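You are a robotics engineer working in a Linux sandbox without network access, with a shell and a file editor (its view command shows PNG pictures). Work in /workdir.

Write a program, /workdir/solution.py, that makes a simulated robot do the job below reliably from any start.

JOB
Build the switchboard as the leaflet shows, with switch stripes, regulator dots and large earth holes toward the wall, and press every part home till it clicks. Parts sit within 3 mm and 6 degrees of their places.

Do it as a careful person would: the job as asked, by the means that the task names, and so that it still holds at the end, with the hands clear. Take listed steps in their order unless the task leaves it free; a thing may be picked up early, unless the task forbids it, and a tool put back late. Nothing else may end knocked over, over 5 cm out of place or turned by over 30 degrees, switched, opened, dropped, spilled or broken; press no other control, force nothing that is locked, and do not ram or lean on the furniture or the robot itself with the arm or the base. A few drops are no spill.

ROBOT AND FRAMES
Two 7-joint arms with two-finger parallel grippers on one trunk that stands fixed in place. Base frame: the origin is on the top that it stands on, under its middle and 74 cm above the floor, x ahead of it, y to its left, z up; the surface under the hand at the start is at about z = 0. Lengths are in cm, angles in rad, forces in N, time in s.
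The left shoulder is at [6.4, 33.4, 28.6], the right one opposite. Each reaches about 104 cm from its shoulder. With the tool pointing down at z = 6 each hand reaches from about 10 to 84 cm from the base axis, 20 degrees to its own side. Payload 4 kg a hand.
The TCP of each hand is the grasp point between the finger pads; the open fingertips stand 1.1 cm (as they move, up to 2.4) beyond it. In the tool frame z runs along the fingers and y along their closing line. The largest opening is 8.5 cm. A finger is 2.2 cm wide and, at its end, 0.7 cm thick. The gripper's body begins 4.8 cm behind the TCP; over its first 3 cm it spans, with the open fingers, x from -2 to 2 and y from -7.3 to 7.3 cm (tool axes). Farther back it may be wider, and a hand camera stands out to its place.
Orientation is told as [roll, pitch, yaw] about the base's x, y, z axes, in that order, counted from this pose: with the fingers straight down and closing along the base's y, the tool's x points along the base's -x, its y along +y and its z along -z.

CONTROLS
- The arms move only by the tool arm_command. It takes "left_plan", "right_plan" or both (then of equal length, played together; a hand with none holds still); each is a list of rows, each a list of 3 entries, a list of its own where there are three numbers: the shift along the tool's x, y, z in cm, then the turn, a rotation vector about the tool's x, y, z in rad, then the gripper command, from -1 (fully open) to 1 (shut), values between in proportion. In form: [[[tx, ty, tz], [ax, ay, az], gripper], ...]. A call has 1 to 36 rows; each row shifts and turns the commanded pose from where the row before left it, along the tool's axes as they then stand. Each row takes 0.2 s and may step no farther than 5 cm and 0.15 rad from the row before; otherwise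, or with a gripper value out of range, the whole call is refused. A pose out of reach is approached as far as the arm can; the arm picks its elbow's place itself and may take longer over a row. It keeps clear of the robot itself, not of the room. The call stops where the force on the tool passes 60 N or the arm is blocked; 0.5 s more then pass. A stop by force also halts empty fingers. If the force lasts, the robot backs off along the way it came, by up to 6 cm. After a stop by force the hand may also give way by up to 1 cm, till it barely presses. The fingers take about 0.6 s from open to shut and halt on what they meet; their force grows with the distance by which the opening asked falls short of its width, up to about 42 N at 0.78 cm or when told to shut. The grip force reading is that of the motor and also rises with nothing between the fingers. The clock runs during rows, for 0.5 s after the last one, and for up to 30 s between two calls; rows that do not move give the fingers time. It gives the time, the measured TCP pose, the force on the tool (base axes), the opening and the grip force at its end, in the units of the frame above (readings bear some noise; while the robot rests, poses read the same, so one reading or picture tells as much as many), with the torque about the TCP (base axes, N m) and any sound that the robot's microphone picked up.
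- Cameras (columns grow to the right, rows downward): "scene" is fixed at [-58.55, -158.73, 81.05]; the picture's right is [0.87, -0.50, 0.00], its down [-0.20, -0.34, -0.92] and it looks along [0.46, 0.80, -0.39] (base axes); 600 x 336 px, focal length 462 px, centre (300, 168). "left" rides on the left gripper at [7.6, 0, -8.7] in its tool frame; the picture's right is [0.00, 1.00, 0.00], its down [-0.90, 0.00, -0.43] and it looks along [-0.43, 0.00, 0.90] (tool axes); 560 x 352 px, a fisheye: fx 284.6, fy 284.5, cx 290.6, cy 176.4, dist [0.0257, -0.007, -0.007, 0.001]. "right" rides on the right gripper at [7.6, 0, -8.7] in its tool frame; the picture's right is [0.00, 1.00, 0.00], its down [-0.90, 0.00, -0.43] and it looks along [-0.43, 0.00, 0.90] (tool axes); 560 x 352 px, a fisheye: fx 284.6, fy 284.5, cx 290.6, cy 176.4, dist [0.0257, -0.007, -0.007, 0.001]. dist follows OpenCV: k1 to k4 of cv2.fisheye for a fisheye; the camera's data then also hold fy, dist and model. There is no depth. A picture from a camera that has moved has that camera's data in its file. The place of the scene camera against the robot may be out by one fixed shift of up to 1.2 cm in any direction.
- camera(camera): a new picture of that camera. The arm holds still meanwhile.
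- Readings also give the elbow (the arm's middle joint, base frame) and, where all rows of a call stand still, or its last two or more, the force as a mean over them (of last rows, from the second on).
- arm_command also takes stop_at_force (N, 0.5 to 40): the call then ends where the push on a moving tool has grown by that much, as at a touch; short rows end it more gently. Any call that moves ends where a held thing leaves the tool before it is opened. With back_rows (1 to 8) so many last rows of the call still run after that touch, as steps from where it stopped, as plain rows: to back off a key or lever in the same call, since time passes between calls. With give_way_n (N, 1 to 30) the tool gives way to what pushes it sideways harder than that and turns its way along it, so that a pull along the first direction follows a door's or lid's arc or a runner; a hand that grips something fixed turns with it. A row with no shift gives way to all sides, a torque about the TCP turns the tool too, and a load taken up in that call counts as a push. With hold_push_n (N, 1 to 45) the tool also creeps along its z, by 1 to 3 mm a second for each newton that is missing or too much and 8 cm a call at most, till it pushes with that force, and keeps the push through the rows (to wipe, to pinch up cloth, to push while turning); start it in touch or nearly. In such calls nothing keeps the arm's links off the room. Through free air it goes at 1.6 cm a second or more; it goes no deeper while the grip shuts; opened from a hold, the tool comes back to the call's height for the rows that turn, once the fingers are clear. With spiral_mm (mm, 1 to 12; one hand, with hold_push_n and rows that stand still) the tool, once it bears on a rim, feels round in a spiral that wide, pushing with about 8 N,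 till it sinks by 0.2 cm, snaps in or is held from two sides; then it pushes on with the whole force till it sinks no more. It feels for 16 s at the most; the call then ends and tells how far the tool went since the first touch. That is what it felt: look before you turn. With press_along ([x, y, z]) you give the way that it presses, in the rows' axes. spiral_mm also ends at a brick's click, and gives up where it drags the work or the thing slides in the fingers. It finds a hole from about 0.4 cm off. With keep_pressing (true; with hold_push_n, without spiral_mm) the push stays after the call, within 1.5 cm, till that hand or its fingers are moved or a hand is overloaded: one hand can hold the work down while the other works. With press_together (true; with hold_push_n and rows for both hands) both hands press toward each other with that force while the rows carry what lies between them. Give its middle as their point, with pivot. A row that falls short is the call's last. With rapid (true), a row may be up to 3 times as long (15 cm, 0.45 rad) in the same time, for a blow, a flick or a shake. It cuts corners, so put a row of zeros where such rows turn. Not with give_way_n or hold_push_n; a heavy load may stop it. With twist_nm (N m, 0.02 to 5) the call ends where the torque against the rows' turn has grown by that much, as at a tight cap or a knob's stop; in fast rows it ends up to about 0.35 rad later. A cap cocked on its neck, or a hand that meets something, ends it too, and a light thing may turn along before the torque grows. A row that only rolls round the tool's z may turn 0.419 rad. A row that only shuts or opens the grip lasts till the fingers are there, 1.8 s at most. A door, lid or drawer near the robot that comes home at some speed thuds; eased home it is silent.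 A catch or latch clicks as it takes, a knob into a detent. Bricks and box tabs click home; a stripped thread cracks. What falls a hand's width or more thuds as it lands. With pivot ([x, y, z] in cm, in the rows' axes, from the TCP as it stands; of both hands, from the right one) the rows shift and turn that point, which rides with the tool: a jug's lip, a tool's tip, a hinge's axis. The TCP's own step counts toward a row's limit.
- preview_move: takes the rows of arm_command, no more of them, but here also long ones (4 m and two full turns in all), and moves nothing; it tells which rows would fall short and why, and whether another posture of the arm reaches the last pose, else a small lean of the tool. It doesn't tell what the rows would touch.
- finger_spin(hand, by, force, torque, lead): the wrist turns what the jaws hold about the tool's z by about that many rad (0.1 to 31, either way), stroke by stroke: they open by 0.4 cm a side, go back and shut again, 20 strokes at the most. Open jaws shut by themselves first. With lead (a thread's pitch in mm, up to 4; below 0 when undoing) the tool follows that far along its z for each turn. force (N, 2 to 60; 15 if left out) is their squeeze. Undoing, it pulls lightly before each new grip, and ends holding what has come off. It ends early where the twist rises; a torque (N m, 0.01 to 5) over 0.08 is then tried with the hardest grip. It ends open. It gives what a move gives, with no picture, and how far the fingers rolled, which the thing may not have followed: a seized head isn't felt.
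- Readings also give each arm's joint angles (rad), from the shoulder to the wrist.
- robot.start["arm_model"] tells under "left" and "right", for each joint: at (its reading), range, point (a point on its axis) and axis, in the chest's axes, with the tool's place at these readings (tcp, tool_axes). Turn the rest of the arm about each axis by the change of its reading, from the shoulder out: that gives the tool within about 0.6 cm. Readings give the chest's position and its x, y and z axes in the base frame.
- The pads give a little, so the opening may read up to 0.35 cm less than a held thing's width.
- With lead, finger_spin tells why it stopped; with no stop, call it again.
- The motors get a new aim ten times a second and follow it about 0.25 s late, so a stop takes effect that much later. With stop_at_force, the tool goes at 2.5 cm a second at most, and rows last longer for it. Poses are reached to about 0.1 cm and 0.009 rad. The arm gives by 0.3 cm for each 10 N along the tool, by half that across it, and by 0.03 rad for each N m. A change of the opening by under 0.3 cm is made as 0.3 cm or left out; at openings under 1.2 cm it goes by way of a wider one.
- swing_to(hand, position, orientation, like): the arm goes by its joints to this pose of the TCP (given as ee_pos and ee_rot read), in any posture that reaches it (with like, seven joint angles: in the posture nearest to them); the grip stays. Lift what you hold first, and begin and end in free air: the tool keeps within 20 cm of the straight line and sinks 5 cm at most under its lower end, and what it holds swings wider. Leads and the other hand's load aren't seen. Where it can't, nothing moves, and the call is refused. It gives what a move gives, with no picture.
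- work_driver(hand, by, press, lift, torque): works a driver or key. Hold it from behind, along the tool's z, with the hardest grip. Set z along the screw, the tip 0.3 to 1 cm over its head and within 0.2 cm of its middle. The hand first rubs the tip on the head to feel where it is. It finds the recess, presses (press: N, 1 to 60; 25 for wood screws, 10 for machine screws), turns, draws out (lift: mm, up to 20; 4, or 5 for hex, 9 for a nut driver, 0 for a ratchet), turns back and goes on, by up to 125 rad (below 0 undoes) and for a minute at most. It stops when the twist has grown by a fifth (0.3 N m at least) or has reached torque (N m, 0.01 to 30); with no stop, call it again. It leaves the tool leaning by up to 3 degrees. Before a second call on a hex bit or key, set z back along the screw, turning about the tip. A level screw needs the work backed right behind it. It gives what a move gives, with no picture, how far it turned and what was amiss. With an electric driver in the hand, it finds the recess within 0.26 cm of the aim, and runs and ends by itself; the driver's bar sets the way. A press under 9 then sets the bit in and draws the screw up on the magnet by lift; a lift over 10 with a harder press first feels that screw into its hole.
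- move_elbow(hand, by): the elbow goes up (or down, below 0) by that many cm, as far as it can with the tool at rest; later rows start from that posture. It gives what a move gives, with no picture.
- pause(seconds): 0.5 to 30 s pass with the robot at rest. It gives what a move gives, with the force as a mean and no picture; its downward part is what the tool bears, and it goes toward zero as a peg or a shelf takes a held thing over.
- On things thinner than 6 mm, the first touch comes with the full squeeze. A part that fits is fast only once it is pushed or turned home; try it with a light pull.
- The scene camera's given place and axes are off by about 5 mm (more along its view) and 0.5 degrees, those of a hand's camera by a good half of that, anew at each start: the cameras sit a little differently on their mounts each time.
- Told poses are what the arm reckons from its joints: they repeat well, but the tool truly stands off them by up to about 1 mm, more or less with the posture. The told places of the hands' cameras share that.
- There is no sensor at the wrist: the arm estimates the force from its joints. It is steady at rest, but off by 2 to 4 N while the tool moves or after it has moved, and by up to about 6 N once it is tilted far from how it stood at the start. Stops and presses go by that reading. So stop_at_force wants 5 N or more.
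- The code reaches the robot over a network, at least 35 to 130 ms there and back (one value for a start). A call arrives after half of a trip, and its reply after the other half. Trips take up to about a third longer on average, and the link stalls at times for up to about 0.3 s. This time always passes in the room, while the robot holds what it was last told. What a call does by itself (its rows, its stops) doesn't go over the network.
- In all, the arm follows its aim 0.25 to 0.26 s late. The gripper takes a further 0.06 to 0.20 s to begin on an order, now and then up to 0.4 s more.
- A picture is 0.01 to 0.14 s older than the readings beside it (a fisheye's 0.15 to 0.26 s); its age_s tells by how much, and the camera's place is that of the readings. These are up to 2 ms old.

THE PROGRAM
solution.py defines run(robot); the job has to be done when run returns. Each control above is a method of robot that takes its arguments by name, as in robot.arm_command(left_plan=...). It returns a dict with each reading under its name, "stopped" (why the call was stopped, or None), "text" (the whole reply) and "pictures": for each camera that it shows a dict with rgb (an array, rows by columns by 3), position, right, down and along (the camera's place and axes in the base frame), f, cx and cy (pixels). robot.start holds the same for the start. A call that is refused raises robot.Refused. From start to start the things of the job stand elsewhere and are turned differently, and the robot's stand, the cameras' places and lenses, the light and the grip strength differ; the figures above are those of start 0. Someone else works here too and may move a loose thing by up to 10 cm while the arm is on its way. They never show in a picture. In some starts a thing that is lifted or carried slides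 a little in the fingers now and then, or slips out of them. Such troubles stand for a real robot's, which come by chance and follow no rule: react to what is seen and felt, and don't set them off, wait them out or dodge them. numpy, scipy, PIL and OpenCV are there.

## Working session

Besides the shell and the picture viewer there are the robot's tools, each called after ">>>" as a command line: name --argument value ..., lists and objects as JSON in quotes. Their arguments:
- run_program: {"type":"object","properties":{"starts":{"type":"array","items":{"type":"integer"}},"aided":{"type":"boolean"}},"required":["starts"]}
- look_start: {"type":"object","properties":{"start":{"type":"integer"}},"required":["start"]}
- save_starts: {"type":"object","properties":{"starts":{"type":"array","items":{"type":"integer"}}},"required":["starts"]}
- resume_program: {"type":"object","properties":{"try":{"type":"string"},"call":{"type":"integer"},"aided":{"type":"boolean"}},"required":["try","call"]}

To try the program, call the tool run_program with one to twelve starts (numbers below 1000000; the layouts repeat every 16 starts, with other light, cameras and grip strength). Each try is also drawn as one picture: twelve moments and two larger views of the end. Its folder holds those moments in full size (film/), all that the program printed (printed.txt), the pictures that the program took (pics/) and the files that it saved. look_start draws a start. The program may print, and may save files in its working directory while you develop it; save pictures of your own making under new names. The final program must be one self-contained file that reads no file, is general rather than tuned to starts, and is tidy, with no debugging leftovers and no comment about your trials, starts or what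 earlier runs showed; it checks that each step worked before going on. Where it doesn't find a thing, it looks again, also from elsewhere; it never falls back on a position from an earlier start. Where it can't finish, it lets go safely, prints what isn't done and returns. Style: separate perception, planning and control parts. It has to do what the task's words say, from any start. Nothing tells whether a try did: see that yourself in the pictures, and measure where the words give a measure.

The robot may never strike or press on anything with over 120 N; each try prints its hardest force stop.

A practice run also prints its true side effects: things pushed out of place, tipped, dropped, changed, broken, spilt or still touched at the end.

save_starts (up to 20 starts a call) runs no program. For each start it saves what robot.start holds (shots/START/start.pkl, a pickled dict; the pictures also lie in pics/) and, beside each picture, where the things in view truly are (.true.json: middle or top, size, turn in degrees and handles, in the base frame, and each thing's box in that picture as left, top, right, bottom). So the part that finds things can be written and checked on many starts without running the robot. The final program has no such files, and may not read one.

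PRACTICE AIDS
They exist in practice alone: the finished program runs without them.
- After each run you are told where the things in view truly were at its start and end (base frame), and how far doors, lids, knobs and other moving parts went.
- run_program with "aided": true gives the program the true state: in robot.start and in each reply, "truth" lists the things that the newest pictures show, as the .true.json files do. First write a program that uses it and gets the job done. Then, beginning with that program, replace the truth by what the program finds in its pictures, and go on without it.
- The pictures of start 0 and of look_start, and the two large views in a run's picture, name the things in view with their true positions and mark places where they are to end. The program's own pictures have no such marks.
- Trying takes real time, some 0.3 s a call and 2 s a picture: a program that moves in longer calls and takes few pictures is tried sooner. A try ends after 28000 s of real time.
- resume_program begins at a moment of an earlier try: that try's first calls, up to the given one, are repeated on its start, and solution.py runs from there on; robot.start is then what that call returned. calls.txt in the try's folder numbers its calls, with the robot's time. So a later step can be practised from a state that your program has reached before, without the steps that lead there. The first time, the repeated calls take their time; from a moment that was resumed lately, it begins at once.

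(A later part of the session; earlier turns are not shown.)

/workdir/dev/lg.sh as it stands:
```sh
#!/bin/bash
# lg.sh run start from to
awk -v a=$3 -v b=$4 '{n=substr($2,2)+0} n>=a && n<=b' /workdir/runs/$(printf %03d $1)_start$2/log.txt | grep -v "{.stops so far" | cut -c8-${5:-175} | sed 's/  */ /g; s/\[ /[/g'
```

>>> run_program --starts '[16,17,18,19,20,21,22,23,24,25,26,27]' --aided true

```text
start 16: the program ran to its end; ended at 1577 s after 870 calls; force stops 0; side effects: none; picture: runs/018_start16/film.png
truly, at the start (base frame, cm): white switch module middle [24.9, 14.3, 1.1], turned -51.0 degrees; white switch module middle [0.3, -8.8, 1.1], turned -97.0 degrees; white switch module middle [17.9, 4.2, 1.1], turned 98.0 degrees; white switch module middle [34.6, 18.6, 1.1], turned -150.0 degrees; white switch module middle [12.1, -8.9, 1.1], turned 168.0 degrees; regulator module middle [22.3, -61.7, 2.0], turned -72.0 degrees; outlet module middle [16.6, -42.6, 1.5], turned 133.0 degrees; red switch module middle [36.7, 29.9, 1.1], turned 78.0 degrees; indicator module middle [49.3, 23.9, 1.1], turned -10.0 degrees; grey blank module middle [12.8, -19.8, 1.1], turned 64.0 degrees; red switch module middle [11.1, 24.9, 1.1], turned 143.0 degrees; outlet module middle [14.7, -57.0, 1.5], turned 33.0 degrees; regulator grip middle [32.1, 3.6, 0.8], turned 74.0 degrees; switchboard cover middle [37.0, -49.5, 2.0], turned -89.0 degrees; switchboard leaflet middle [59.8, -7.3, 13.3], turned -92.0 degrees; cover rest middle [37.0, -49.5, 0.8], turned -89.0 degrees
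truly, at the end (base frame, cm): white switch module middle [33.8, -16.2, 4.9], turned -90.0 degrees; white switch module middle [33.8, -18.5, 4.9], turned -90.0 degrees; white switch module middle [33.8, -9.3, 4.9], turned -90.0 degrees; grey blank module middle [26.3, -16.1, 4.7], turned -90.0 degrees; white switch module middle [33.8, -7.0, 4.9], turned -90.0 degrees; white switch module middle [33.8, -11.6, 4.9], turned -90.0 degrees; regulator module middle [33.7, -21.9, 5.2], turned -90.0 degrees; outlet module middle [26.2, -21.9, 4.7], turned -90.0 degrees; red switch module middle [26.3, -18.4, 4.9], turned -90.0 degrees; indicator module middle [26.3, -13.8, 5.0], turned -90.0 degrees; grey blank module middle [33.8, -13.8, 4.7], turned 90.0 degrees; red switch module middle [26.3, -11.5, 5.0], turned -90.0 degrees; outlet module middle [26.2, -8.1, 4.7], turned -90.0 degrees; regulator grip middle [32.1, 3.6, 0.8], turned 74.0 degrees; orange lens middle [34.1, -53.1, 0.7], turned 150.0 degrees; switchboard cover middle [37.0, -49.5, 2.0], turned -89.0 degrees
#102 Trying again, since dropped.
#737 Trying again, since dropped.
#762 Trying again, since no hand could take a lens.
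#775 Trying again, since no hand could take a lens.
#788 Trying again, since no hand could take a lens.
#801 Trying again, since no hand could take a lens.
#814 Trying again, since no hand could take a lens.
#827 Trying again, since no hand could take a lens.
#840 Trying again, since no hand could take a lens.
#853 Trying again, since no hand could take a lens.
#866 Stopped, since no hand could take a lens.
#868 Not fitted: lens, regulator grip, cover

start 17: the program ran to its end; ended at 1156 s after 596 calls; force stops 1, the hardest at 60 N; side effects: none; picture: runs/018_start17/film.png
truly, at the start (base frame, cm): white switch module middle [21.3, -6.3, 1.1], turned 180.0 degrees; white switch module middle [13.2, -19.0, 1.1], turned -69.0 degrees; white switch module middle [40.5, 1.7, 1.1], turned 41.0 degrees; grey blank module middle [22.7, -24.9, 1.1], turned -11.0 degrees; white switch module middle [7.7, 9.1, 1.1], turned -8.0 degrees; white switch module middle [4.8, -21.5, 1.1], turned 118.0 degrees; regulator module middle [44.3, -46.3, 2.0], turned 157.0 degrees; outlet module middle [53.5, -11.4, 1.5], turned 148.0 degrees; red switch module middle [10.5, 18.0, 1.1], turned -103.0 degrees; indicator module middle [26.4, 21.5, 1.1], turned 57.0 degrees; grey blank module middle [24.1, 4.6, 1.1], turned 39.0 degrees; red switch module middle [13.0, -8.8, 1.1], turned 45.0 degrees; outlet module middle [36.1, -37.3, 1.5], turned -70.0 degrees; regulator grip middle [36.1, 5.9, 0.8], turned 35.0 degrees; orange lens middle [31.3, 8.4, 0.7], turned 127.0 degrees; switchboard cover middle [63.0, -41.2, 2.0], turned -35.0 degrees
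truly, at the end (base frame, cm): white switch module middle [39.1, -12.6, 4.9], turned -45.0 degrees; white switch module middle [35.9, -9.3, 4.9], turned -45.0 degrees; white switch module middle [37.5, -10.9, 4.9], turned -45.0 degrees; grey blank module middle [22.7, -24.9, 1.1], turned -11.0 degrees; white switch module middle [62.5, -44.9, 1.1], turned -125.0 degrees; white switch module middle [42.4, -15.8, 4.9], turned -45.0 degrees; regulator module middle [44.3, -46.3, 2.0], turned 157.0 degrees; outlet module middle [53.5, -11.4, 1.5], turned 148.0 degrees; red switch module middle [10.5, 18.0, 1.1], turned -103.0 degrees; indicator module middle [26.4, 21.5, 1.1], turned 57.0 degrees; grey blank module middle [40.8, -14.2, 4.7], turned -45.0 degrees; red switch module middle [13.0, -8.8, 1.1], turned 45.0 degrees; outlet module middle [36.1, -37.3, 1.5], turned -70.0 degrees; regulator grip middle [36.1, 5.9, 0.8], turned 35.0 degrees; orange lens middle [31.3, 8.4, 0.7], turned 127.0 degrees; switchboard cover middle [63.0, -41.2, 2.0], turned -35.0 degrees
#197 Trying again, since dropped.
#384 Trying again, since dropped.
#474 Trying again, since no hand could take a white switch.
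#487 Trying again, since no hand could take a white switch.
#500 Trying again, since no hand could take a white switch.
#513 Trying again, since no hand could take a white switch.
#526 Trying again, since no hand could take a white switch.
#539 Trying again, since no hand could take a white switch.
#552 Trying again, since no hand could take a white switch.
#565 Trying again, since no hand could take a white switch.
#578 Trying again, since no hand could take a white switch.
#591 Stopped, since no hand could take a white switch.
#593 Not fitted: white switch, regulator, outlet, red switch, indicator, blank, red switch, outlet, lens, regulator

start 18: the program ran to its end; ended at 2053 s after 1143 calls; force stops 0; side effects: board socket2 on the floor; picture: runs/018_start18/film.png
truly, at the start (base frame, cm): white switch module middle [31.8, 42.6, 1.1], turned -155.0 degrees; white switch module middle [58.0, 45.1, 1.1], turned 153.0 degrees; white switch module middle [76.2, 24.6, 1.1], turned -155.0 degrees; grey blank module middle [77.9, 43.5, 1.1], turned 14.0 degrees; white switch module middle [69.1, 32.1, 1.1], turned -79.0 degrees; white switch module middle [63.7, 37.3, 1.1], turned -110.0 degrees; regulator module middle [7.4, 16.2, 2.0], turned 34.0 degrees; outlet module middle [27.5, 34.4, 1.5], turned -104.0 degrees; red switch module middle [50.5, 61.7, 1.1], turned -8.0 degrees; indicator module middle [41.4, 41.5, 1.1], turned 31.0 degrees; grey blank module middle [74.8, 37.6, 1.1], turned 44.0 degrees; red switch module middle [44.9, 48.4, 1.1], turned 101.0 degrees; outlet module middle [14.1, 11.4, 1.5], turned -173.0 degrees; regulator grip middle [84.8, 48.9, 0.8], turned -129.0 degrees; orange lens middle [64.0,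 62.4, 0.7], turned -88.0 degrees; switchboard cover middle [25.5, -2.2, 2.0], turned -145.0 degrees
truly, at the end (base frame, cm): 
#155 Trying again, since dropped.
#249 Trying again, since dropped.
#397 Trying again, since dropped.
#559 Trying again, since the fingers did not get the outlet.
#823 Trying again, since the red switch does not go into its place.
#879 Trying again, since dropped.
#1140 Stopped, since no outlet is to be found.
#1143 Not fitted: outlet, lens, regulator grip, cover

start 19: the program ran to its end; ended at 1813 s after 1060 calls; force stops 0; side effects: none; picture: runs/018_start19/film.png
truly, at the start (base frame, cm): white switch module middle [39.5, -36.0, 1.1], turned 54.0 degrees; white switch module middle [43.3, -47.2, 1.1], turned -127.0 degrees; white switch module middle [31.0, -3.8, 1.1], turned -77.0 degrees; grey blank module middle [16.9, -25.6, 1.1], turned 108.0 degrees; white switch module middle [9.8, -8.1, 1.1], turned -37.0 degrees; white switch module middle [28.1, -17.9, 1.1], turned 70.0 degrees; regulator module middle [59.3, -47.4, 2.0], turned 132.0 degrees; outlet module middle [51.8, -53.3, 1.5], turned 91.0 degrees; red switch module middle [32.4, -43.1, 1.1], turned -40.0 degrees; indicator module middle [52.9, -11.9, 1.1], turned 86.0 degrees; grey blank module middle [45.2, -1.9, 1.1], turned 48.0 degrees; red switch module middle [34.3, 4.6, 1.1], turned 167.0 degrees; outlet module middle [62.6, -57.2, 1.5], turned 94.0 degrees; regulator grip middle [31.4, 20.0, 0.8], turned 65.0 degrees; orange lens middle [26.0, 1.2, 0.7], turned 48.0 degrees; switchboard cover middle [67.7, -37.9, 2.0], turned -43.0 degrees
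truly, at the end (base frame, cm): white switch module middle [44.6, -18.0, 4.9], turned -45.0 degrees; white switch module middle [46.2, -19.6, 4.9], turned -45.0 degrees; white switch module middle [43.0, -16.4, 4.9], turned -45.0 degrees; grey blank module middle [44.2, -28.2, 4.7], turned 135.0 degrees; white switch module middle [49.5, -22.9, 4.9], turned -45.0 degrees; white switch module middle [51.1, -24.5, 4.9], turned -45.0 degrees; regulator module middle [53.5, -27.0, 5.2], turned -45.0 degrees; outlet module middle [38.4, -22.5, 4.7], turned -45.0 degrees; red switch module middle [40.8, -25.0, 4.9], turned -45.0 degrees; indicator module middle [42.5, -26.6, 5.0], turned 135.0 degrees; grey blank module middle [47.8, -21.3, 4.7], turned -45.0 degrees; red switch module middle [45.8, -29.8, 4.9], turned -45.0 degrees; outlet module middle [48.2, -32.3, 4.7], turned -45.0 degrees; regulator grip middle [53.5, -27.0, 6.9], turned 44.0 degrees; orange lens middle [42.5, -26.6, 6.8], turned 32.0 degrees; switchboard cover middle [46.0, -24.7, 5.6], turned -45.0 degrees
#95 Trying again, since dropped.
#288 Trying again, since dropped.
#551 Trying again, since dropped.
#587 Trying again, since the outlet slipped out of the fingers.
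#840 Trying again, since dropped.
#873 Trying again, since the outlet slipped out of the fingers.
#983 Trying again, since the cover slipped out of the fingers.
#1014 Trying again, since dropped.
#1056 The switchboard is built.

start 20: the program ran to its end; ended at 2050 s after 1072 calls; force stops 3, the hardest at 93 N; side effects: none; picture: runs/018_start20/film.png
truly, at the start (base frame, cm): white switch module middle [38.3, 38.5, 1.1], turned 118.0 degrees; white switch module middle [65.2, 54.2, 1.1], turned -149.0 degrees; white switch module middle [71.1, 46.5, 1.1], turned -59.0 degrees; grey blank module middle [58.7, 43.5, 1.1], turned -32.0 degrees; white switch module middle [79.4, 30.4, 1.1], turned -36.0 degrees; white switch module middle [30.0, 48.7, 1.1], turned -87.0 degrees; regulator module middle [12.1, 8.9, 2.0], turned -104.0 degrees; outlet module middle [0.1, 15.4, 1.5], turned 116.0 degrees; red switch module middle [33.8, 32.8, 1.1], turned 113.0 degrees; indicator module middle [67.5, 64.1, 1.1], turned -20.0 degrees; grey blank module middle [83.1, 40.0, 1.1], turned -31.0 degrees; red switch module middle [72.0, 28.2, 1.1], turned 57.0 degrees; outlet module middle [25.9, 14.1, 1.5], turned -83.0 degrees; regulator grip middle [57.4, 50.3, 0.8], turned 163.0 degrees; orange lens middle [62.8, 36.6, 0.7], turned 16.0 degrees; switchboard cover middle [32.2, 0.8, 2.0], turned -138.0 degrees
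truly, at the end (base frame, cm): white switch module middle [51.1, 24.5, 4.9], turned -135.0 degrees; white switch module middle [47.8, 21.3, 4.9], turned -135.0 degrees; white switch module middle [54.3, 27.7, 4.9], turned -135.0 degrees; grey blank module middle [49.5, 22.9, 4.7], turned -135.0 degrees; white switch module middle [52.7, 26.1, 4.9], turned -135.0 degrees; white switch module middle [46.2, 19.6, 4.9], turned -135.0 degrees; regulator module middle [43.7, 17.2, 5.2], turned -135.0 degrees; outlet module middle [38.4, 22.5, 4.7], turned -135.0 degrees; red switch module middle [40.9, 24.9, 4.9], turned -135.0 degrees; indicator module middle [44.2, 28.2, 5.0], turned -135.0 degrees; grey blank module middle [42.5, 26.5, 4.7], turned -135.0 degrees; red switch module middle [45.8, 29.8, 4.9], turned -135.0 degrees; outlet module middle [48.2, 32.3, 4.7], turned -135.0 degrees; regulator grip middle [57.4, 50.3, 0.8], turned 163.0 degrees; orange lens middle [31.4, -5.8, 0.7], turned 59.0 degrees; switchboard cover middle [32.2, 0.8, 2.0], turned -138.0 degrees
#104 Trying again, since dropped.
#331 Trying again, since dropped.
#353 Trying again, since the fingers did not get the white switch.
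#370 Trying again, since the fingers did not get the white switch.
#458 Trying again, since the white switch does not show between the fingers as it should.
#643 Trying again, since dropped.
#825 Trying again, since dropped.
#940 Trying again, since dropped.
#965 Trying again, since no hand could take a lens.
#978 Trying again, since no hand could take a lens.
#991 Trying again, since no hand could take a lens.
#1004 Trying again, since no hand could take a lens.
#1017 Trying again, since no hand could take a lens.
#1030 Trying again, since no hand could take a lens.
#1043 Trying again, since no hand could take a lens.
#1056 Trying again, since no hand could take a lens.
#1069 Stopped, since no hand could take a lens.
#1072 Not fitted: lens, regulator grip, cover

start 21: the program ran to its end; ended at 1889 s after 1198 calls; force stops 1, the hardest at 62 N; side effects: none; picture: runs/018_start21/film.png
truly, at the start (base frame, cm): white switch module middle [46.2, 51.2, 1.1], turned 72.0 degrees; white switch module middle [57.2, 41.0, 1.1], turned -11.0 degrees; white switch module middle [75.0, 45.2, 1.1], turned 159.0 degrees; grey blank module middle [66.9, 65.5, 1.1], turned 104.0 degrees; white switch module middle [65.2, 31.4, 1.1], turned 81.0 degrees; white switch module middle [64.4, 55.4, 1.1], turned 153.0 degrees; regulator module middle [36.3, 41.0, 2.0], turned 154.0 degrees; outlet module middle [24.8, 34.5, 1.5], turned 154.0 degrees; red switch module middle [62.1, 46.2, 1.1], turned -51.0 degrees; indicator module middle [89.7, 42.9, 1.1], turned -9.0 degrees; grey blank module middle [83.9, 37.3, 1.1], turned 140.0 degrees; red switch module middle [87.2, 25.3, 1.1], turned 167.0 degrees; outlet module middle [-0.1, 14.7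, 1.5], turned 118.0 degrees; regulator grip middle [56.1, 50.5, 0.8], turned 170.0 degrees; orange lens middle [64.4, 39.8, 0.7], turned -42.0 degrees; switchboard cover middle [22.1, 5.0, 2.0], turned -127.0 degrees
truly, at the end (base frame, cm): 
#299 Trying again, since dropped.
#409 Trying again, since dropped.
#667 Trying again, since dropped.
#809 Trying again, since the outlet slipped out of the fingers.
#866 Trying again, since dropped.
#952 Trying again, since the lens does not go into its place.
#981 Trying again, since the lens does not go into its place.
#1010 Trying again, since the lens does not go into its place.
#1039 Trying again, since the lens does not go into its place.
#1068 Trying again, since the lens does not go into its place.
#1097 Trying again, since the lens does not go into its place.
#1126 Trying again, since the lens does not go into its place.
#1155 Trying again, since the lens does not go into its place.
#1184 Stopped, since the lens does not go into its place.
#1193 Not fitted: lens, regulator grip, cover

start 22: the program ran to its end; ended at 1330 s after 715 calls; force stops 0; side effects: none; picture: runs/018_start22/film.png
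truly, at the start (base frame, cm): white switch module middle [64.7, 38.7, 1.1], turned 35.0 degrees; white switch module middle [54.6, 42.5, 1.1], turned 60.0 degrees; white switch module middle [71.9, 44.9, 1.1], turned 137.0 degrees; grey blank module middle [58.5, 49.2, 1.1], turned -177.0 degrees; white switch module middle [65.6, 58.7, 1.1], turned -118.0 degrees; white switch module middle [42.1, 45.2, 1.1], turned 87.0 degrees; regulator module middle [19.7, 36.7, 2.0], turned 46.0 degrees; outlet module middle [13.5, 17.4, 1.5], turned 123.0 degrees; red switch module middle [75.9, 37.6, 1.1], turned -149.0 degrees; indicator module middle [30.9, 31.2, 1.1], turned -48.0 degrees; grey blank module middle [49.7, 61.8, 1.1], turned -8.0 degrees; red switch module middle [57.6, 17.9, 1.1], turned -64.0 degrees; outlet module middle [8.5, 10.1, 1.5], turned -151.0 degrees; regulator grip middle [69.6, 52.9, 0.8], turned -52.0 degrees; orange lens middle [52.6, 55.8, 0.7], turned 87.0 degrees; switchboard cover middle [29.7, 3.1, 2.0], turned -148.0 degrees
truly, at the end (base frame, cm): white switch module middle [54.3, 27.7, 4.9], turned -135.0 degrees; white switch module middle [51.1, 24.5, 4.9], turned -135.0 degrees; white switch module middle [71.9, 44.9, 1.1], turned 137.0 degrees; grey blank module middle [58.5, 49.2, 1.1], turned -177.0 degrees; white switch module middle [60.0, 62.9, 1.7], turned -120.0 degrees; white switch module middle [52.7, 26.1, 4.9], turned -135.0 degrees; regulator module middle [19.7, 36.7, 2.0], turned 46.0 degrees; outlet module middle [13.5, 17.4, 1.5], turned 123.0 degrees; red switch module middle [75.9, 37.6, 1.1], turned -149.0 degrees; indicator module middle [38.6, 44.9, 1.1], turned -60.0 degrees; grey blank module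 middle [49.7, 61.8, 1.1], turned -8.0 degrees; red switch module middle [57.6, 17.9, 1.1], turned -64.0 degrees; outlet module middle [8.5, 10.1, 1.5], turned -151.0 degrees; regulator grip middle [69.6, 52.9, 0.8], turned -52.0 degrees; orange lens middle [52.6, 55.8, 0.7], turned 87.0 degrees; switchboard cover middle [29.7, 3.1, 2.0], turned -148.0 degrees
#143 Trying again, since dropped.
#318 Trying again, since dropped.
#371 Trying again, since the fingers did not get the white switch.
#501 Trying again, since the white switch does not go into its place.
#530 Trying again, since the white switch does not go into its place.
#559 Trying again, since the white switch does not go into its place.
#590 Trying again, since the white switch does not go into its place.
#619 Trying again, since the white switch does not go into its place.
#648 Trying again, since the white switch does not go into its place.
#677 Trying again, since the white switch does not go into its place.
#706 Stopped, since the white switch does not go into its place.
#715 Not fitted: white switch, blank, white switch, white switch, regulator, outlet, red switch, indicator, blank,

start 23: the program ran to its end; ended at 1630 s after 975 calls; force stops 1, the hardest at 60 N; side effects: none; picture: runs/018_start23/film.png
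truly, at the start (base frame, cm): white switch module middle [6.7, -22.6, 1.1], turned -82.0 degrees; white switch module middle [27.8, -31.6, 1.1], turned -44.0 degrees; white switch module middle [28.7, 3.9, 1.1], turned -53.0 degrees; grey blank module middle [36.8, 7.0, 1.1], turned -133.0 degrees; white switch module middle [12.0, 6.7, 1.1], turned 77.0 degrees; white switch module middle [25.2, 15.2, 1.1], turned -145.0 degrees; regulator module middle [43.1, -39.1, 2.0], turned 133.0 degrees; outlet module middle [54.3, -52.1, 1.5], turned -105.0 degrees; red switch module middle [26.4, -4.5, 1.1], turned -150.0 degrees; indicator module middle [15.4, -22.5, 1.1], turned 131.0 degrees; grey blank module middle [51.1, -9.2, 1.1], turned 58.0 degrees; red switch module middle [19.4, -12.5, 1.1], turned -38.0 degrees; outlet module middle [49.0, -45.4, 1.5], turned -159.0 degrees; regulator grip middle [10.5, -9.6, 0.8], turned 54.0 degrees; orange lens middle [7.1, 12.4, 0.7], turned 133.0 degrees; switchboard cover middle [61.6, -35.1, 2.0], turned -63.0 degrees
truly, at the end (base frame, cm): white switch module middle [39.1, -12.6, 4.9], turned -45.0 degrees; white switch module middle [37.5, -11.0, 4.9], turned -45.0 degrees; white switch module middle [44.0, -17.4, 4.9], turned -45.0 degrees; grey blank module middle [37.1, -21.1, 4.7], turned -45.0 degrees; white switch module middle [42.3, -15.9, 4.9], turned -45.0 degrees; white switch module middle [35.9, -9.3, 4.9], turned -45.0 degrees; regulator module middle [46.4, -19.9, 5.2], turned -45.0 degrees; outlet module middle [31.4, -15.5, 4.7], turned -45.0 degrees; red switch module middle [33.8, -17.9, 4.9], turned -45.0 degrees; indicator module middle [35.5, -19.5, 5.0], turned 135.0 degrees; grey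 blank module middle [40.7, -14.3, 4.7], turned -45.0 degrees; red switch module middle [38.7, -22.7, 4.9], turned -45.0 degrees; outlet module middle [41.1, -25.2, 4.7], turned -45.0 degrees; regulator grip middle [46.4, -19.9, 6.9], turned 31.0 degrees; orange lens middle [35.5, -19.5, 6.8], turned 31.0 degrees; switchboard cover middle [38.9, -17.7, 5.6], turned -45.0 degrees
#91 Trying again, since the white switch slipped out of the fingers.
#124 Trying again, since the white switch slipped out of the fingers.
#146 Trying again, since dropped.
#496 Trying again, since dropped.
#666 Trying again, since dropped.
#901 Trying again, since the cover slipped out of the fingers.
#932 Trying again, since dropped.
#974 The switchboard is built.

start 24: the program ran to its end; ended at 1972 s after 1221 calls; force stops 0; side effects: none; picture: runs/018_start24/film.png
truly, at the start (base frame, cm): white switch module middle [32.4, 36.4, 1.1], turned -32.0 degrees; white switch module middle [39.2, 42.7, 1.1], turned 22.0 degrees; white switch module middle [54.6, 32.8, 1.1], turned 52.0 degrees; grey blank module middle [52.1, 48.8, 1.1], turned -40.0 degrees; white switch module middle [45.7, 38.1, 1.1], turned -7.0 degrees; white switch module middle [66.5, 20.6, 1.1], turned -75.0 degrees; regulator module middle [8.8, 6.6, 2.0], turned -29.0 degrees; outlet module middle [25.9, 24.1, 1.5], turned -121.0 degrees; red switch module middle [71.8, 48.1, 1.1], turned 18.0 degrees; indicator module middle [74.0, 35.5, 1.1], turned -141.0 degrees; grey blank module middle [55.2, 43.8, 1.1], turned 177.0 degrees; red switch module middle [52.0, 11.8, 1.1], turned 1.0 degrees; outlet module middle [12.1, 20.8, 1.5], turned 179.0 degrees; regulator grip middle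 [60.9, 26.1, 0.8], turned 101.0 degrees; orange lens middle [71.0, 31.3, 0.7], turned 160.0 degrees; switchboard cover middle [17.6, -5.6, 2.0], turned -134.0 degrees
truly, at the end (base frame, cm): 
#108 Trying again, since dropped.
#475 Trying again, since dropped.
#601 Trying again, since dropped.
#699 Trying again, since dropped.
#929 Trying again, since dropped.
#974 Trying again, since the regulator grip does not go into its place.
#1003 Trying again, since the regulator grip does not go into its place.
#1032 Trying again, since the regulator grip does not go into its place.
#1061 Trying again, since the regulator grip does not go into its place.
#1090 Trying again, since the regulator grip does not go into its place.
#1120 Trying again, since the regulator grip does not go into its place.
#1149 Trying again, since the regulator grip does not go into its place.
#1178 Trying again, since the regulator grip does not go into its place.
#1207 Stopped, since the regulator grip does not go into its place.
#1218 Not fitted: regulator grip, cover

start 25: the program ran to its end; ended at 1795 s after 940 calls; force stops 0; side effects: none; picture: runs/018_start25/film.png
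truly, at the start (base frame, cm): white switch module middle [13.3, -13.5, 1.1], turned -45.0 degrees; white switch module middle [21.0, -4.0, 1.1], turned -137.0 degrees; white switch module middle [30.2, -7.9, 1.1], turned 50.0 degrees; grey blank module middle [13.3, 2.8, 1.1], turned -101.0 degrees; white switch module middle [13.2, 15.4, 1.1], turned -156.0 degrees; white switch module middle [24.4, 8.1, 1.1], turned 104.0 degrees; regulator module middle [44.2, -55.8, 2.0], turned -97.0 degrees; outlet module middle [63.7, -67.4, 1.5], turned 152.0 degrees; red switch module middle [28.2, -37.5, 1.1], turned -96.0 degrees; indicator module middle [31.6, 0.3, 1.1], turned 52.0 degrees; grey blank module middle [25.4, -10.9, 1.1], turned 64.0 degrees; red switch module middle [9.1, -7.8, 1.1], turned 156.0 degrees; outlet module middle [54.9, -61.5, 1.5], turned -141.0 degrees; regulator grip middle [32.9, 9.2, 0.8], turned -171.0 degrees; orange lens middle [22.7, -20.2, 0.7], turned 7.0 degrees; switchboard cover middle [64.1, -36.3, 2.0], turned -46.0 degrees
truly, at the end (base frame, cm): white switch module middle [47.5, -21.0, 4.9], turned -45.0 degrees; white switch module middle [39.4, -12.8, 4.9], turned -45.0 degrees; white switch module middle [45.9, -19.4, 4.9], turned -45.0 degrees; grey blank module middle [44.3, -17.7, 4.7], turned -45.0 degrees; white switch module middle [42.7, -16.1, 4.9], turned -45.0 degrees; white switch module middle [41.0, -14.5, 4.9], turned -45.0 degrees; regulator module middle [50.0, -23.4, 5.2], turned -45.0 degrees; outlet module middle [48.5, -3.9, 1.5], turned 36.0 degrees; red switch module middle [37.4, -21.4, 4.9], turned -45.0 degrees; indicator module middle [39.0, -23.0, 5.0], turned -45.0 degrees; grey blank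 module middle [40.6, -24.7, 4.7], turned 135.0 degrees; red switch module middle [42.2, -26.3, 4.9], turned -45.0 degrees; outlet module middle [34.9, -19.0, 4.7], turned -45.0 degrees; regulator grip middle [32.9, 9.2, 0.8], turned -171.0 degrees; orange lens middle [22.7, -20.2, 0.7], turned 7.0 degrees; switchboard cover middle [64.1, -36.3, 2.0], turned -46.0 degrees
#531 Trying again, since dropped.
#683 Trying again, since the left arm fell short of its aim.
#766 Trying again, since dropped.
#830 Trying again, since no hand could take a outlet.
#843 Trying again, since no hand could take a outlet.
#856 Trying again, since no hand could take a outlet.
#869 Trying again, since no hand could take a outlet.
#882 Trying again, since no hand could take a outlet.
#895 Trying again, since no hand could take a outlet.
#908 Trying again, since no hand could take a outlet.
#921 Trying again, since no hand could take a outlet.
#934 Stopped, since no hand could take a outlet.
#937 Not fitted: outlet, lens, regulator grip, cover

start 26: the program ran to its end; ended at 1777 s after 975 calls; force stops 1, the hardest at 60 N; side effects: none; picture: runs/018_start26/film.png
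truly, at the start (base frame, cm): white switch module middle [48.2, -26.3, 1.1], turned -45.0 degrees; white switch module middle [26.2, -55.1, 1.1], turned 28.0 degrees; white switch module middle [52.5, -32.2, 1.1], turned 125.0 degrees; grey blank module middle [71.3, -63.0, 1.1], turned -128.0 degrees; white switch module middle [68.8, -52.3, 1.1], turned -172.0 degrees; white switch module middle [63.1, -57.7, 1.1], turned -129.0 degrees; regulator module middle [42.0, -22.4, 2.0], turned -51.0 degrees; outlet module middle [12.9, -43.0, 1.5], turned -54.0 degrees; red switch module middle [49.5, -67.9, 1.1], turned 109.0 degrees; indicator module middle [61.6, -32.7, 1.1], turned -168.0 degrees; grey blank module middle [44.5, -57.4, 1.1], turned -49.0 degrees; red switch module middle [55.0, -73.7, 1.1], turned 78.0 degrees; outlet module middle [28.9, 5.1, 1.5], turned 136.0 degrees; regulator grip middle [53.6, -55.7, 0.8], turned -36.0 degrees; orange lens middle [37.9, -54.6, 0.7], turned 22.0 degrees; switchboard cover middle [15.2, -20.1, 2.0], turned 133.0 degrees
truly, at the end (base frame, cm): white switch module middle [31.6, -44.0, 4.9], turned 135.0 degrees; white switch module middle [28.4, -40.7, 4.9], turned 135.0 degrees; white switch module middle [33.2, -45.6, 4.9], turned 135.0 degrees; grey blank module middle [33.7, -35.4, 4.7], turned -45.0 degrees; white switch module middle [26.7, -39.1, 4.9], turned 135.0 degrees; white switch module middle [34.9, -47.2, 4.9], turned 135.0 degrees; regulator module middle [24.3, -36.7, 5.2], turned 135.0 degrees; outlet module middle [29.6, -31.4, 4.7], turned 135.0 degrees; red switch module middle [36.9, -38.7, 4.9], turned 135.0 degrees; indicator module middle [35.3, -37.0, 5.0], turned -45.0 degrees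; grey blank module middle [30.0, -42.3, 4.7], turned 135.0 degrees; red switch module middle [32.0, -33.8, 4.9], turned 135.0 degrees; outlet module middle [39.4, -41.1, 4.7], turned 135.0 degrees; regulator grip middle [24.3, -36.7, 6.9], turned 1.0 degrees; orange lens middle [35.3, -37.0, 6.8], turned 47.0 degrees; switchboard cover middle [28.5, -35.5, 6.1], turned -46.0 degrees
#143 Trying again, since dropped.
#554 Trying again, since dropped.
#616 Trying again, since the blank slipped out of the fingers.
#841 Trying again, since dropped.
#868 Trying again, since no hand could take a cover.
#881 Trying again, since no hand could take a cover.
#894 Trying again, since no hand could take a cover.
#907 Trying again, since no hand could take a cover.
#920 Trying again, since no hand could take a cover.
#933 Trying again, since no hand could take a cover.
#946 Trying again, since no hand could take a cover.
#959 Trying again, since no hand could take a cover.
#972 Stopped, since no hand could take a cover.
#974 Not fitted: cover

start 27: the program ran to its end; ended at 2574 s after 1144 calls; force stops 0; side effects: none; picture: runs/018_start27/film.png
truly, at the start (base frame, cm): white switch module middle [34.8, -34.2, 1.1], turned -162.0 degrees; white switch module middle [28.9, -5.7, 1.1], turned 84.0 degrees; white switch module middle [22.4, -13.8, 1.1], turned -59.0 degrees; grey blank module middle [13.1, -7.2, 1.5], turned -35.0 degrees; white switch module middle [7.8, 7.2, 1.1], turned -73.0 degrees; white switch module middle [40.7, -2.3, 1.1], turned 98.0 degrees; regulator module middle [65.0, -56.9, 2.0], turned 30.0 degrees; outlet module middle [61.6, -48.9, 1.5], turned -118.0 degrees; red switch module middle [36.0, 3.4, 1.1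], turned 166.0 degrees; indicator module middle [48.0, -45.3, 1.1], turned -13.0 degrees; grey blank module middle [17.6, -22.4, 1.1], turned 129.0 degrees; red switch module middle [51.4, -11.2, 1.1], turned 4.0 degrees; outlet module middle [51.3, -53.1, 1.5], turned 178.0 degrees; regulator grip middle [14.3, 2.0, 0.8], turned 48.0 degrees; orange lens middle [23.0, 1.4, 0.7], turned -177.0 degrees; switchboard cover middle [74.4, -43.2, 2.0], turned -43.0 degrees
truly, at the end (base frame, cm): white switch module middle [46.2, -19.6, 4.9], turned -45.0 degrees; white switch module middle [44.5, -18.1, 4.9], turned -45.0 degrees; white switch module middle [43.0, -16.4, 4.9], turned -45.0 degrees; grey blank module middle [47.8, -21.2, 4.7], turned 135.0 degrees; white switch module middle [51.1, -24.5, 4.9], turned -45.0 degrees; white switch module middle [49.5, -22.9, 4.9], turned -45.0 degrees; regulator module middle [53.5, -27.0, 5.2], turned -45.0 degrees; outlet module middle [38.4, -22.5, 4.7], turned -45.0 degrees; red switch module middle [40.9, -24.9, 4.9], turned -45.0 degrees; indicator module middle [42.5, -26.6, 5.0], turned 135.0 degrees; grey blank module middle [44.2, -28.2, 4.7], turned 134.0 degrees; red switch module middle [45.8, -29.8, 4.9], turned -45.0 degrees; outlet module middle [48.2, -32.3, 4.7], turned -45.0 degrees; regulator grip middle [53.5, -27.0, 7.0], turned 25.0 degrees; orange lens middle [42.5, -26.6, 6.8], turned 116.0 degrees; switchboard cover middle [74.4, -43.2, 2.0], turned -43.0 degrees
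#515 Trying again, since dropped.
#668 Trying again, since dropped.
#797 Trying again, since dropped.
#822 Trying again, since no hand could take a regulator grip.
#940 Trying again, since no hand could take a regulator grip.
#950 Trying again, since the fingers did not get the regulator grip.
#967 Trying again, since the fingers did not get the regulator grip.
#984 Trying again, since the fingers did not get the regulator grip.
#1001 Trying again, since the fingers did not get the regulator grip.
#1121 Trying again, since the fingers did not get the regulator grip.
#1130 Trying again, since the fingers did not get the regulator grip.
#1139 Stopped, since the fingers did not get the regulator grip.
#1142 Not fitted: regulator grip, cover
```

```bash
cd /workdir; grep -h DROP runs/018_start*/log.txt | wc -l; for s in 16 17 18 19 20 21 22 23 24 25 26 27; do echo "-- $s"; grep -h DROP runs/018_start$s/log.txt | sed 's/^ *[0-9.]* //' | cut -c1-130; done; grep -h "stopped'" runs/018_start*/log.txt | grep -v "left the" | cut -c1-200 | head -20
```

```text
41
-- 16
#102 DROP 0 white switch 0.16 [('white sw', [-11.7, 4.3, 6.2], 7)]
#737 DROP 13 lens 0.97 [('orange l', [34.4, 3.7, 0.7], 0)]
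-- 17
#197 DROP 2 white switch 0.5 [('white sw', [-5.4, 20.0, 2.2], 82)]
#384 DROP 4 white switch 0.86 [('white sw', [36.4, -2.9, 1.1], 86)]
-- 18
#155 DROP 1 white switch 0.85 [('white sw', [25.3, 10.8, 3.4], 86)]
#249 DROP 2 white switch 0.16 [('white sw', [-3.5, 4.1, 6.1], 17)]
#397 DROP 4 white switch 0.45 [('white sw', [5.2, 5.6, 6.9], 0)]
#879 DROP 12 outlet 0.54 []
-- 19
#95 DROP 0 white switch 0.52 [('white sw', [-10.0, -0.9, 6.9], 0)]
#288 DROP 3 blank 0.23 [('grey bla', [-1.3, 3.7, 6.1], 5)]
#551 DROP 7 outlet 0.12 [('outlet m', [-7.1, -3.6, 5.3], 5)]
#840 DROP 12 outlet 0.38 []
#1014 DROP 15 cover 0.46 [('switchbo', [14.8, 1.6, 4.3], 18)]
-- 20
#104 DROP 0 white switch 0.69 [('white sw', [-5.3, -19.0, 1.1], 86), ('white sw', [-1.1, -13.7, 1.1], 86), ('red swit', [4.9, -15.
#331 DROP 4 white switch 0.03 [('white sw', [1.1, 3.3, 5.9], 27)]
#643 DROP 8 red switch 0.22 [('red swit', [-3.5, -4.1, 6.4], 6)]
#825 DROP 11 red switch 0.05 [('red swit', [3.6, -3.9, 6.4], 6)]
#940 DROP 13 lens 0.83 [('orange l', [31.7, 11.5, 0.7], 180)]
-- 21
#299 DROP 4 white switch 0.57 [('white sw', [6.8, 3.6, 5.0], 82)]
#409 DROP 5 white switch 0.74 [('white sw', [4.1, -19.2, 1.1], 86)]
#667 DROP 10 blank 0.79 [('grey bla', [16.0, 5.2, 1.6], 118)]
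#866 DROP 13 lens 0.78 [('orange l', [13.1, 1.2, 1.9], 0)]
-- 22
#143 DROP 0 white switch 0.54 [('white sw', [-26.6, 2.9, 1.1], 86), ('white sw', [-22.4, 0.4, 1.1], 86)]
#318 DROP 2 white switch 0.17 [('white sw', [-3.7, 3.2, 6.3], 8)]
-- 23
#146 DROP 0 white switch 0.01 [('white sw', [-8.6, 4.1, 6.3], 6)]
#496 DROP 7 outlet 0.61 []
#666 DROP 10 blank 0.79 [('grey bla', [-1.6, 13.1, 1.1], 86)]
#932 DROP 15 cover 0.74 [('switchbo', [11.9, 1.2, 5.4], 18)]
-- 24
#108 DROP 0 white switch 0.04 [('white sw', [-7.9, 3.9, 6.2], 2)]
#475 DROP 6 regulator 0.13 [('regulato', [7.1, 3.6, 5.3], 0)]
#601 DROP 8 red switch 0.79 [('red swit', [-1.4, -24.3, 1.1], 86)]
#699 DROP 9 indicator 0.63 [('indicato', [17.7, -5.8, 1.1], 86)]
#929 DROP 14 regulator grip 0.63 [('regulato', [-0.0, 11.8, 0.8], 180)]
-- 25
#531 DROP 9 indicator 0.57 [('indicato', [5.5, -1.0, 6.3], 86)]
#766 DROP 12 outlet 0.66 [('outlet m', [-7.8, 16.6, 1.5], 180)]
-- 26
#143 DROP 1 white switch 0.09 [('white sw', [-5.1, 3.7, 6.3], 7)]
#554 DROP 9 indicator 0.14 [('indicato', [-0.6, -3.9, 6.4], 14)]
#841 DROP 15 cover 0.67 [('switchbo', [5.2, -0.1, 6.1], 5)]
-- 27
#515 DROP 9 indicator 0.36 [('indicato', [-0.6, -17.8, 1.1], 86)]
#668 DROP 11 red switch 0.49 [('red swit', [6.9, -3.2, 4.9], 0)]
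#797 DROP 14 regulator grip 0.13 [('regulato', [6.8, 3.9, 7.0], 0)]
 895.2 #529   ~ arm_command {'stopped': "stopped in row 12 (right hand): the force on the tool changed by as much as was asked; the commanded pose now lies on the row's line, as far along as ", 'heard
 297.7 #161   ~ arm_command {'stopped': 'stopped in row 1 (right hand): the force on the tool passed its limit at 60 N (the readings are from after the stop); the commanded pose is now the me', 'heard
 361.8 #196   ~ arm_command {'stopped': 'stopped in row 1 (left hand): the force on the tool passed its limit at 60 N (the readings are from after the stop); the commanded pose is now the mea', 'heard
 636.3 #351   ~ arm_command {'stopped': 'stopped in row 1 (left hand): the force on the tool passed its limit at 93 N (the readings are from after the stop); the commanded pose is now the mea'}
 679.0 #368   ~ arm_command {'stopped': 'stopped in row 1 (left hand): the force on the tool passed its limit at 72 N (the readings are from after the stop); the commanded pose is now the mea'}
1006.0 #615   ~ arm_command {'stopped': 'stopped in row 1 (left hand): the force on the tool passed its limit at 62 N (the readings are from after the stop); the commanded pose is now the mea', 'heard
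 959.6 #571   ~ arm_command {'stopped': 'stopped in row 1 (right hand): the force on the tool passed its limit at 60 N (the readings are from after the stop); the commanded pose is now the me', 'heard
1292.2 #741   ~ arm_command {'stopped': "stopped in row 13 (left hand): the force on the tool changed by as much as was asked; the commanded pose now lies on the row's line, as far along as t", 'heard
1036.3 #603   ~ arm_command {'stopped': "stopped in row 13 (right hand): the force on the tool changed by as much as was asked; the commanded pose now lies on the row's line, as far along as ", 'heard
1128.0 #662   ~ arm_command {'stopped': 'stopped in row 1 (right hand): the force on the tool passed its limit at 60 N (the readings are from after the stop); the commanded pose is now the me', 'heard
1262.1 #747   ~ arm_command {'stopped': "stopped in row 13 (right hand): the force on the tool changed by as much as was asked; the commanded pose now lies on the row's line, as far along as ", 'heard
1339.7 #793   ~ arm_command {'stopped': "stopped in row 7 (right hand): the force on the tool changed by as much as was asked; the commanded pose now lies on the row's line, as far along as t", 'heard
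1377.8 #817   ~ arm_command {'stopped': "stopped in row 8 (right hand): the force on the tool changed by as much as was asked; the commanded pose now lies on the row's line, as far along as t", 'heard
```

```bash
cd /workdir; bash dev/lg.sh 18 20 330 470 190; echo; bash dev/lg.sh 18 22 318 535 170
```

```text
#331 DROP 4 white switch 0.03 [('white sw', [1.1, 3.3, 5.9], 27)]
#331 !! Trying again, since dropped.
#332 === seat 4 white switch
#335 view l [-7. 0. 28.] 11
#338 view l [-2. 7. 28.] 11
#341 view l [7. 2. 28.] 11
#344 view l [-3. -7. 28.] 11
#344 STRAY white switch 4 views at [46.03 24.66 5.2 ]: (array([47.57, 21.3 , 5.37]), 'tilt', 10, np.float64(1.13), '| true white switc d=[0.13 0.1 0.53] yaw -135.0 tilt 27')
#349 take l white switch at [47.57 21.3 5.37] up 0.99 tilt 0 w 4.5/5.8 cost 113 doubt 0.0 -> [40.22 46.53] -1 | true white switc d=[0.13 0.1 0.53] yaw -135.0 tilt 27
#351 ~ arm_command {'stopped': 'stopped in row 1 (left hand): the force on the tool passed its limit at 93 N (the readings are from after the stop); the commanded pose is now the me
#353 !! Trying again, since the fingers did not get the white switch.
#354 === seat 4 white switch
#361 view l [5. 8. 25.] 12
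#366 take l white switch at [47.57 21.3 5.37] up 0.99 tilt 0 w 4.5/5.8 cost 113 doubt 0.0 -> [40.22 46.53] 1 | true white switc d=[0.13 0.1 0.53] yaw -135.0 tilt 27
#368 ~ arm_command {'stopped': 'stopped in row 1 (left hand): the force on the tool passed its limit at 72 N (the readings are from after the stop); the commanded pose is now the me
#368 push 20.7 z 10.38
#370 !! Trying again, since the fingers did not get the white switch.
#371 === seat 4 white switch
#378 view l [7. 1. 25.] 12
#382 lose white switch [47.57 21.3 5.37]
#391 take r white switch at [37.55 35.09 1.14] up 0.07 tilt -28 w 4.5/5.8 cost 109 doubt 24.6 -> [15.71 20.08] 58 | true white switc d=[-0.05 0.01 -0.04] yaw 172.0 tilt 86
#398 hold fit 0.87 d [0.1 -0. -0.03] rot [0.1 -0.5 -0.1] | true white switc d=[-0.13 -0.02 -0.06] yaw -180.0 tilt 0
#400 feel 6 ok left [0.02 0.03 0.23] push 6.2
#407 view r [13. -5. 26.] 11
#410 view r [0. 1. 30.] 11
#413 view r [1. -0. 30.] 11
#416 view r [4. 13. 26.] 11
#416 STRAY white switch 4 views at [46.03 24.66 5.2 ]: (array([47.43, 20.86, 5.41]), 'tilt', 43, np.float64(1.03), '| true white switc d=[0.37 0.44 0.59] yaw -135.0 tilt 28')
#428 view l [-4. 5. 25.] 12
#436 lose white switch [47.43 20.86 5.41]
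#436 view l [-3. 7. 25.] 11
#445 take r white switch at [15.66 20.14 1.75] up 1.00 tilt 0 w 4.5/5.8 cost 18 doubt 29.3 -> seat 0 | true white switc d=[-0.06 -0.04 -0.05] yaw -180.0 tilt 0
#451 hold fit 0.75 d [-0.01 0.01 0.07] rot [-0. 0.9 0. ] | true white switc d=[-0.04 0.03 -0.03] yaw -135.0 tilt 0
#453 push 27.1 z 12.15
#454 feel 20.0 ok left [0.23 0.75 3.44] push 39.6
#458 hold fit 0.34 d [-0.8 0.1 -0.14] rot [0. -0.3 0.2] | true white switc d=[0.43 0.43 1.04] yaw -135.0 tilt 9
#458 !! Trying again, since the white switch does not show between the fingers as it should.
#462 hold fit 0.32 d [-0.8 0.09 -0.14] rot [-0. -0.6 0.2] | true white switc d=[0.52 0.33 0.99] yaw -150.0 tilt 9
#464 feel 6 ok left [0.06 0.06 0.03] push 0.5
#466 === seat 4 white switch
#470 view r [1. -1. 30.] 11

#318 DROP 2 white switch 0.17 [('white sw', [-3.7, 3.2, 6.3], 8)]
#318 !! Trying again, since dropped.
#319 === seat 2 white switch
#322 view l [-8. -0. 28.] 14
#325 view l [-3. 7. 28.] 14
#328 view l [7. 2. 28.] 14
#331 view l [-3. -7. 28.] 14
#331 STRAY regulator 4 views at [45.95 24.76 5.2 ]: None
#334 view l [20. 1. 24.] 14
#337 view l [24. -3. 24.] 14
#340 view l [24. 11. 24.] 14
#343 view l [34. 6. 24.] 14
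#343 STRAY regulator 4 views at [29.48 2.86 0.72]: None
#346 view l [-25. 0. 36.] 14
#349 view l [-38. -12. 36.] 14
#353 view l [38. -0. 36.] 14
#356 view l [-25. 12. 36.] 14
#359 view l [0. -12. 36.] 14
#359 survey 14 parts; spare {'indicator': 1, 'regulator': -1} clutter []
#367 take l white switch at [30.94 31.09 1.06] up 0.07 tilt -10 w 4.5/5.8 cost 87 doubt 11.1 -> [40.04 44.09] -10 | true indicator m d=[-0.04 0.11 0.04] yaw -48
#371 !! Trying again, since the fingers did not get the white switch.
#372 === seat 2 white switch
#372 survey 14 parts; spare {'indicator': 1, 'regulator': -1} clutter []
#375 lose white switch [30.94 31.09 1.06]
#379 take l white switch at [24.04 28.75 1.06] up 0.07 tilt 28 w 4.5/5.8 cost 86 doubt 12.2 -> [39.43 43.48] 28 | true indicator m d=[-0.14 0.05 0.04] yaw -49.0
#385 hold fit 0.35 d [0.08 0.01 -0.22] rot [-0. 1.5 0.1] | true indicator m d=[-0.08 0.1 -0.14] yaw -57.0 tilt 86
#387 feel 6 ok left [0.07 -0.06 0.1 ] push 5.7
#393 view l [9. -22. 25.] 14
#396 view l [-1. -18. 25.] 14
#399 view l [3. -8. 25.] 14
#402 view l [13. -13. 25.] 14
#402 STRAY regulator 4 views at [30.94 31.09 2. ]: None
#405 view l [7. 2. 28.] 14
#408 view l [2. 7. 28.] 14
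#411 view l [-7. 2. 28.] 14
#414 view l [-3. -7. 28.] 14
#414 STRAY regulator 4 views at [45.95 24.76 5.2 ]: None
#417 view l [20. 1. 24.] 14
#420 view l [24. -3. 24.] 14
#423 view l [24. 11. 24.] 14
#426 view l [34. 7. 24.] 14
#426 STRAY regulator 4 views at [29.48 2.86 0.72]: None
#429 view l [-25. 0. 36.] 14
#432 view l [38. -0. 36.] 14
#432 survey 14 parts; spare {'indicator': 1, 'regulator': -1} clutter []
#449 take l white switch at [65.55 58.68 1.14] up 0.07 tilt 0 w 4.5/5.8 cost 82 doubt 20.9 -> [63.09 37.38] 0 | true white switc d=[0.05 0.02 -0.04] yaw -118.0 
#455 hold fit 0.75 d [0. -0. 0.11] rot [0. -0.5 -0.1] | true white switc d=[0.02 -0.05 -0.01] yaw -120.0 tilt 86
#457 feel 6 STOP left [-0.03 0.04 0.22] push 1.9
#463 view l [-38. 0. 36.] 14
#463 survey 14 parts; spare {'white switch': -1, 'indicator': 2, 'regulator': -1} clutter []
#468 take l white switch at [63.93 38.91 1.13] up 0.07 tilt -28 w 4.5/5.8 cost 49 doubt 30.4 -> [60.11 62.95] 58 | true white switc d=[-0.03 -0.01 -0.03] yaw -120
#475 hold fit 0.81 d [0.07 0.01 -0.03] rot [-0.1 0.2 0.1] | true white switc d=[0.01 -0. -0.08] yaw -60.0 tilt 0
#477 feel 6 STOP left [0.02 0.07 0.22] push 2.5
#479 survey 14 parts; spare {'white switch': -1, 'indicator': 2, 'regulator': -1} clutter []
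#484 take l white switch at [60.07 63.07 1.73] up 1.00 tilt 0 w 4.5/5.8 cost 7 doubt 37.3 -> seat 0 | true white switc d=[0.03 -0.07 -0.03] yaw -60.0 tilt 0
#490 hold fit 0.86 d [-0.01 0. -0. ] rot [-0. 0.5 -0. ] | true white switc d=[0.02 -0.07 -0.05] yaw -135.0 tilt 0
#492 push 18.8 z 10.77
#493 feel 20.0 STOP left [0.03 0.04 2.95] push 4.0
#497 hold fit 0.68 d [-0.01 0. -0.05] rot [-0.2 1.1 0.1] | true white switc d=[-0.04 -0.14 -0.05] yaw -135.0 tilt 1
#499 ~ arm_command {'heard': 'snap'}
#499 push 13.5 z 10.32
#500 feel 20.0 STOP left [-0.06 0.04 2.84] push 4.3
#501 !! Trying again, since the white switch does not go into its place.
#505 hold fit 0.64 d [-0.02 0.02 -0.13] rot [-0.3 0.6 0.3] | true white switc d=[-0.01 -0.09 -0.14] yaw -120.0 tilt 3
#507 feel 6 STOP left [0.04 -0.01 0.34] push 4.4
#509 === seat 2 white switch
#509 survey 14 parts; spare {'white switch': -1, 'indicator': 2, 'regulator': -1} clutter []
#513 take l white switch at [60.1 62.98 1.75] up 1.00 tilt 0 w 4.5/5.8 cost 7 doubt 39.2 -> seat 0 | true white switc d=[-0. -0.08 -0.05] yaw -120.0 tilt 0
#519 hold fit 0.79 d [-0.01 0. 0.02] rot [-0. 1. -0.] | true white switc d=[-0.03 -0.03 -0.04] yaw -135.0 tilt 0
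#522 feel 20.0 STOP left [0. 0.05 2.88] push 1.5
#526 hold fit 0.69 d [-0.01 0. -0.04] rot [-0.2 1.2 0.2] | true white switc d=[0.03 -0.05 0.01] yaw -135.0 tilt 2
#529 feel 20.0 STOP left [0.06 0.04 2.79] push 3.0
#530 !! Trying again, since the white switch does not go into its place.
#534 hold fit 0.57 d [-0.02 -0.01 -0.17] rot [-0.3 0.7 0.4] | true white switc d=[0.01 -0.08 -0.13] yaw -120.0 tilt 3
```

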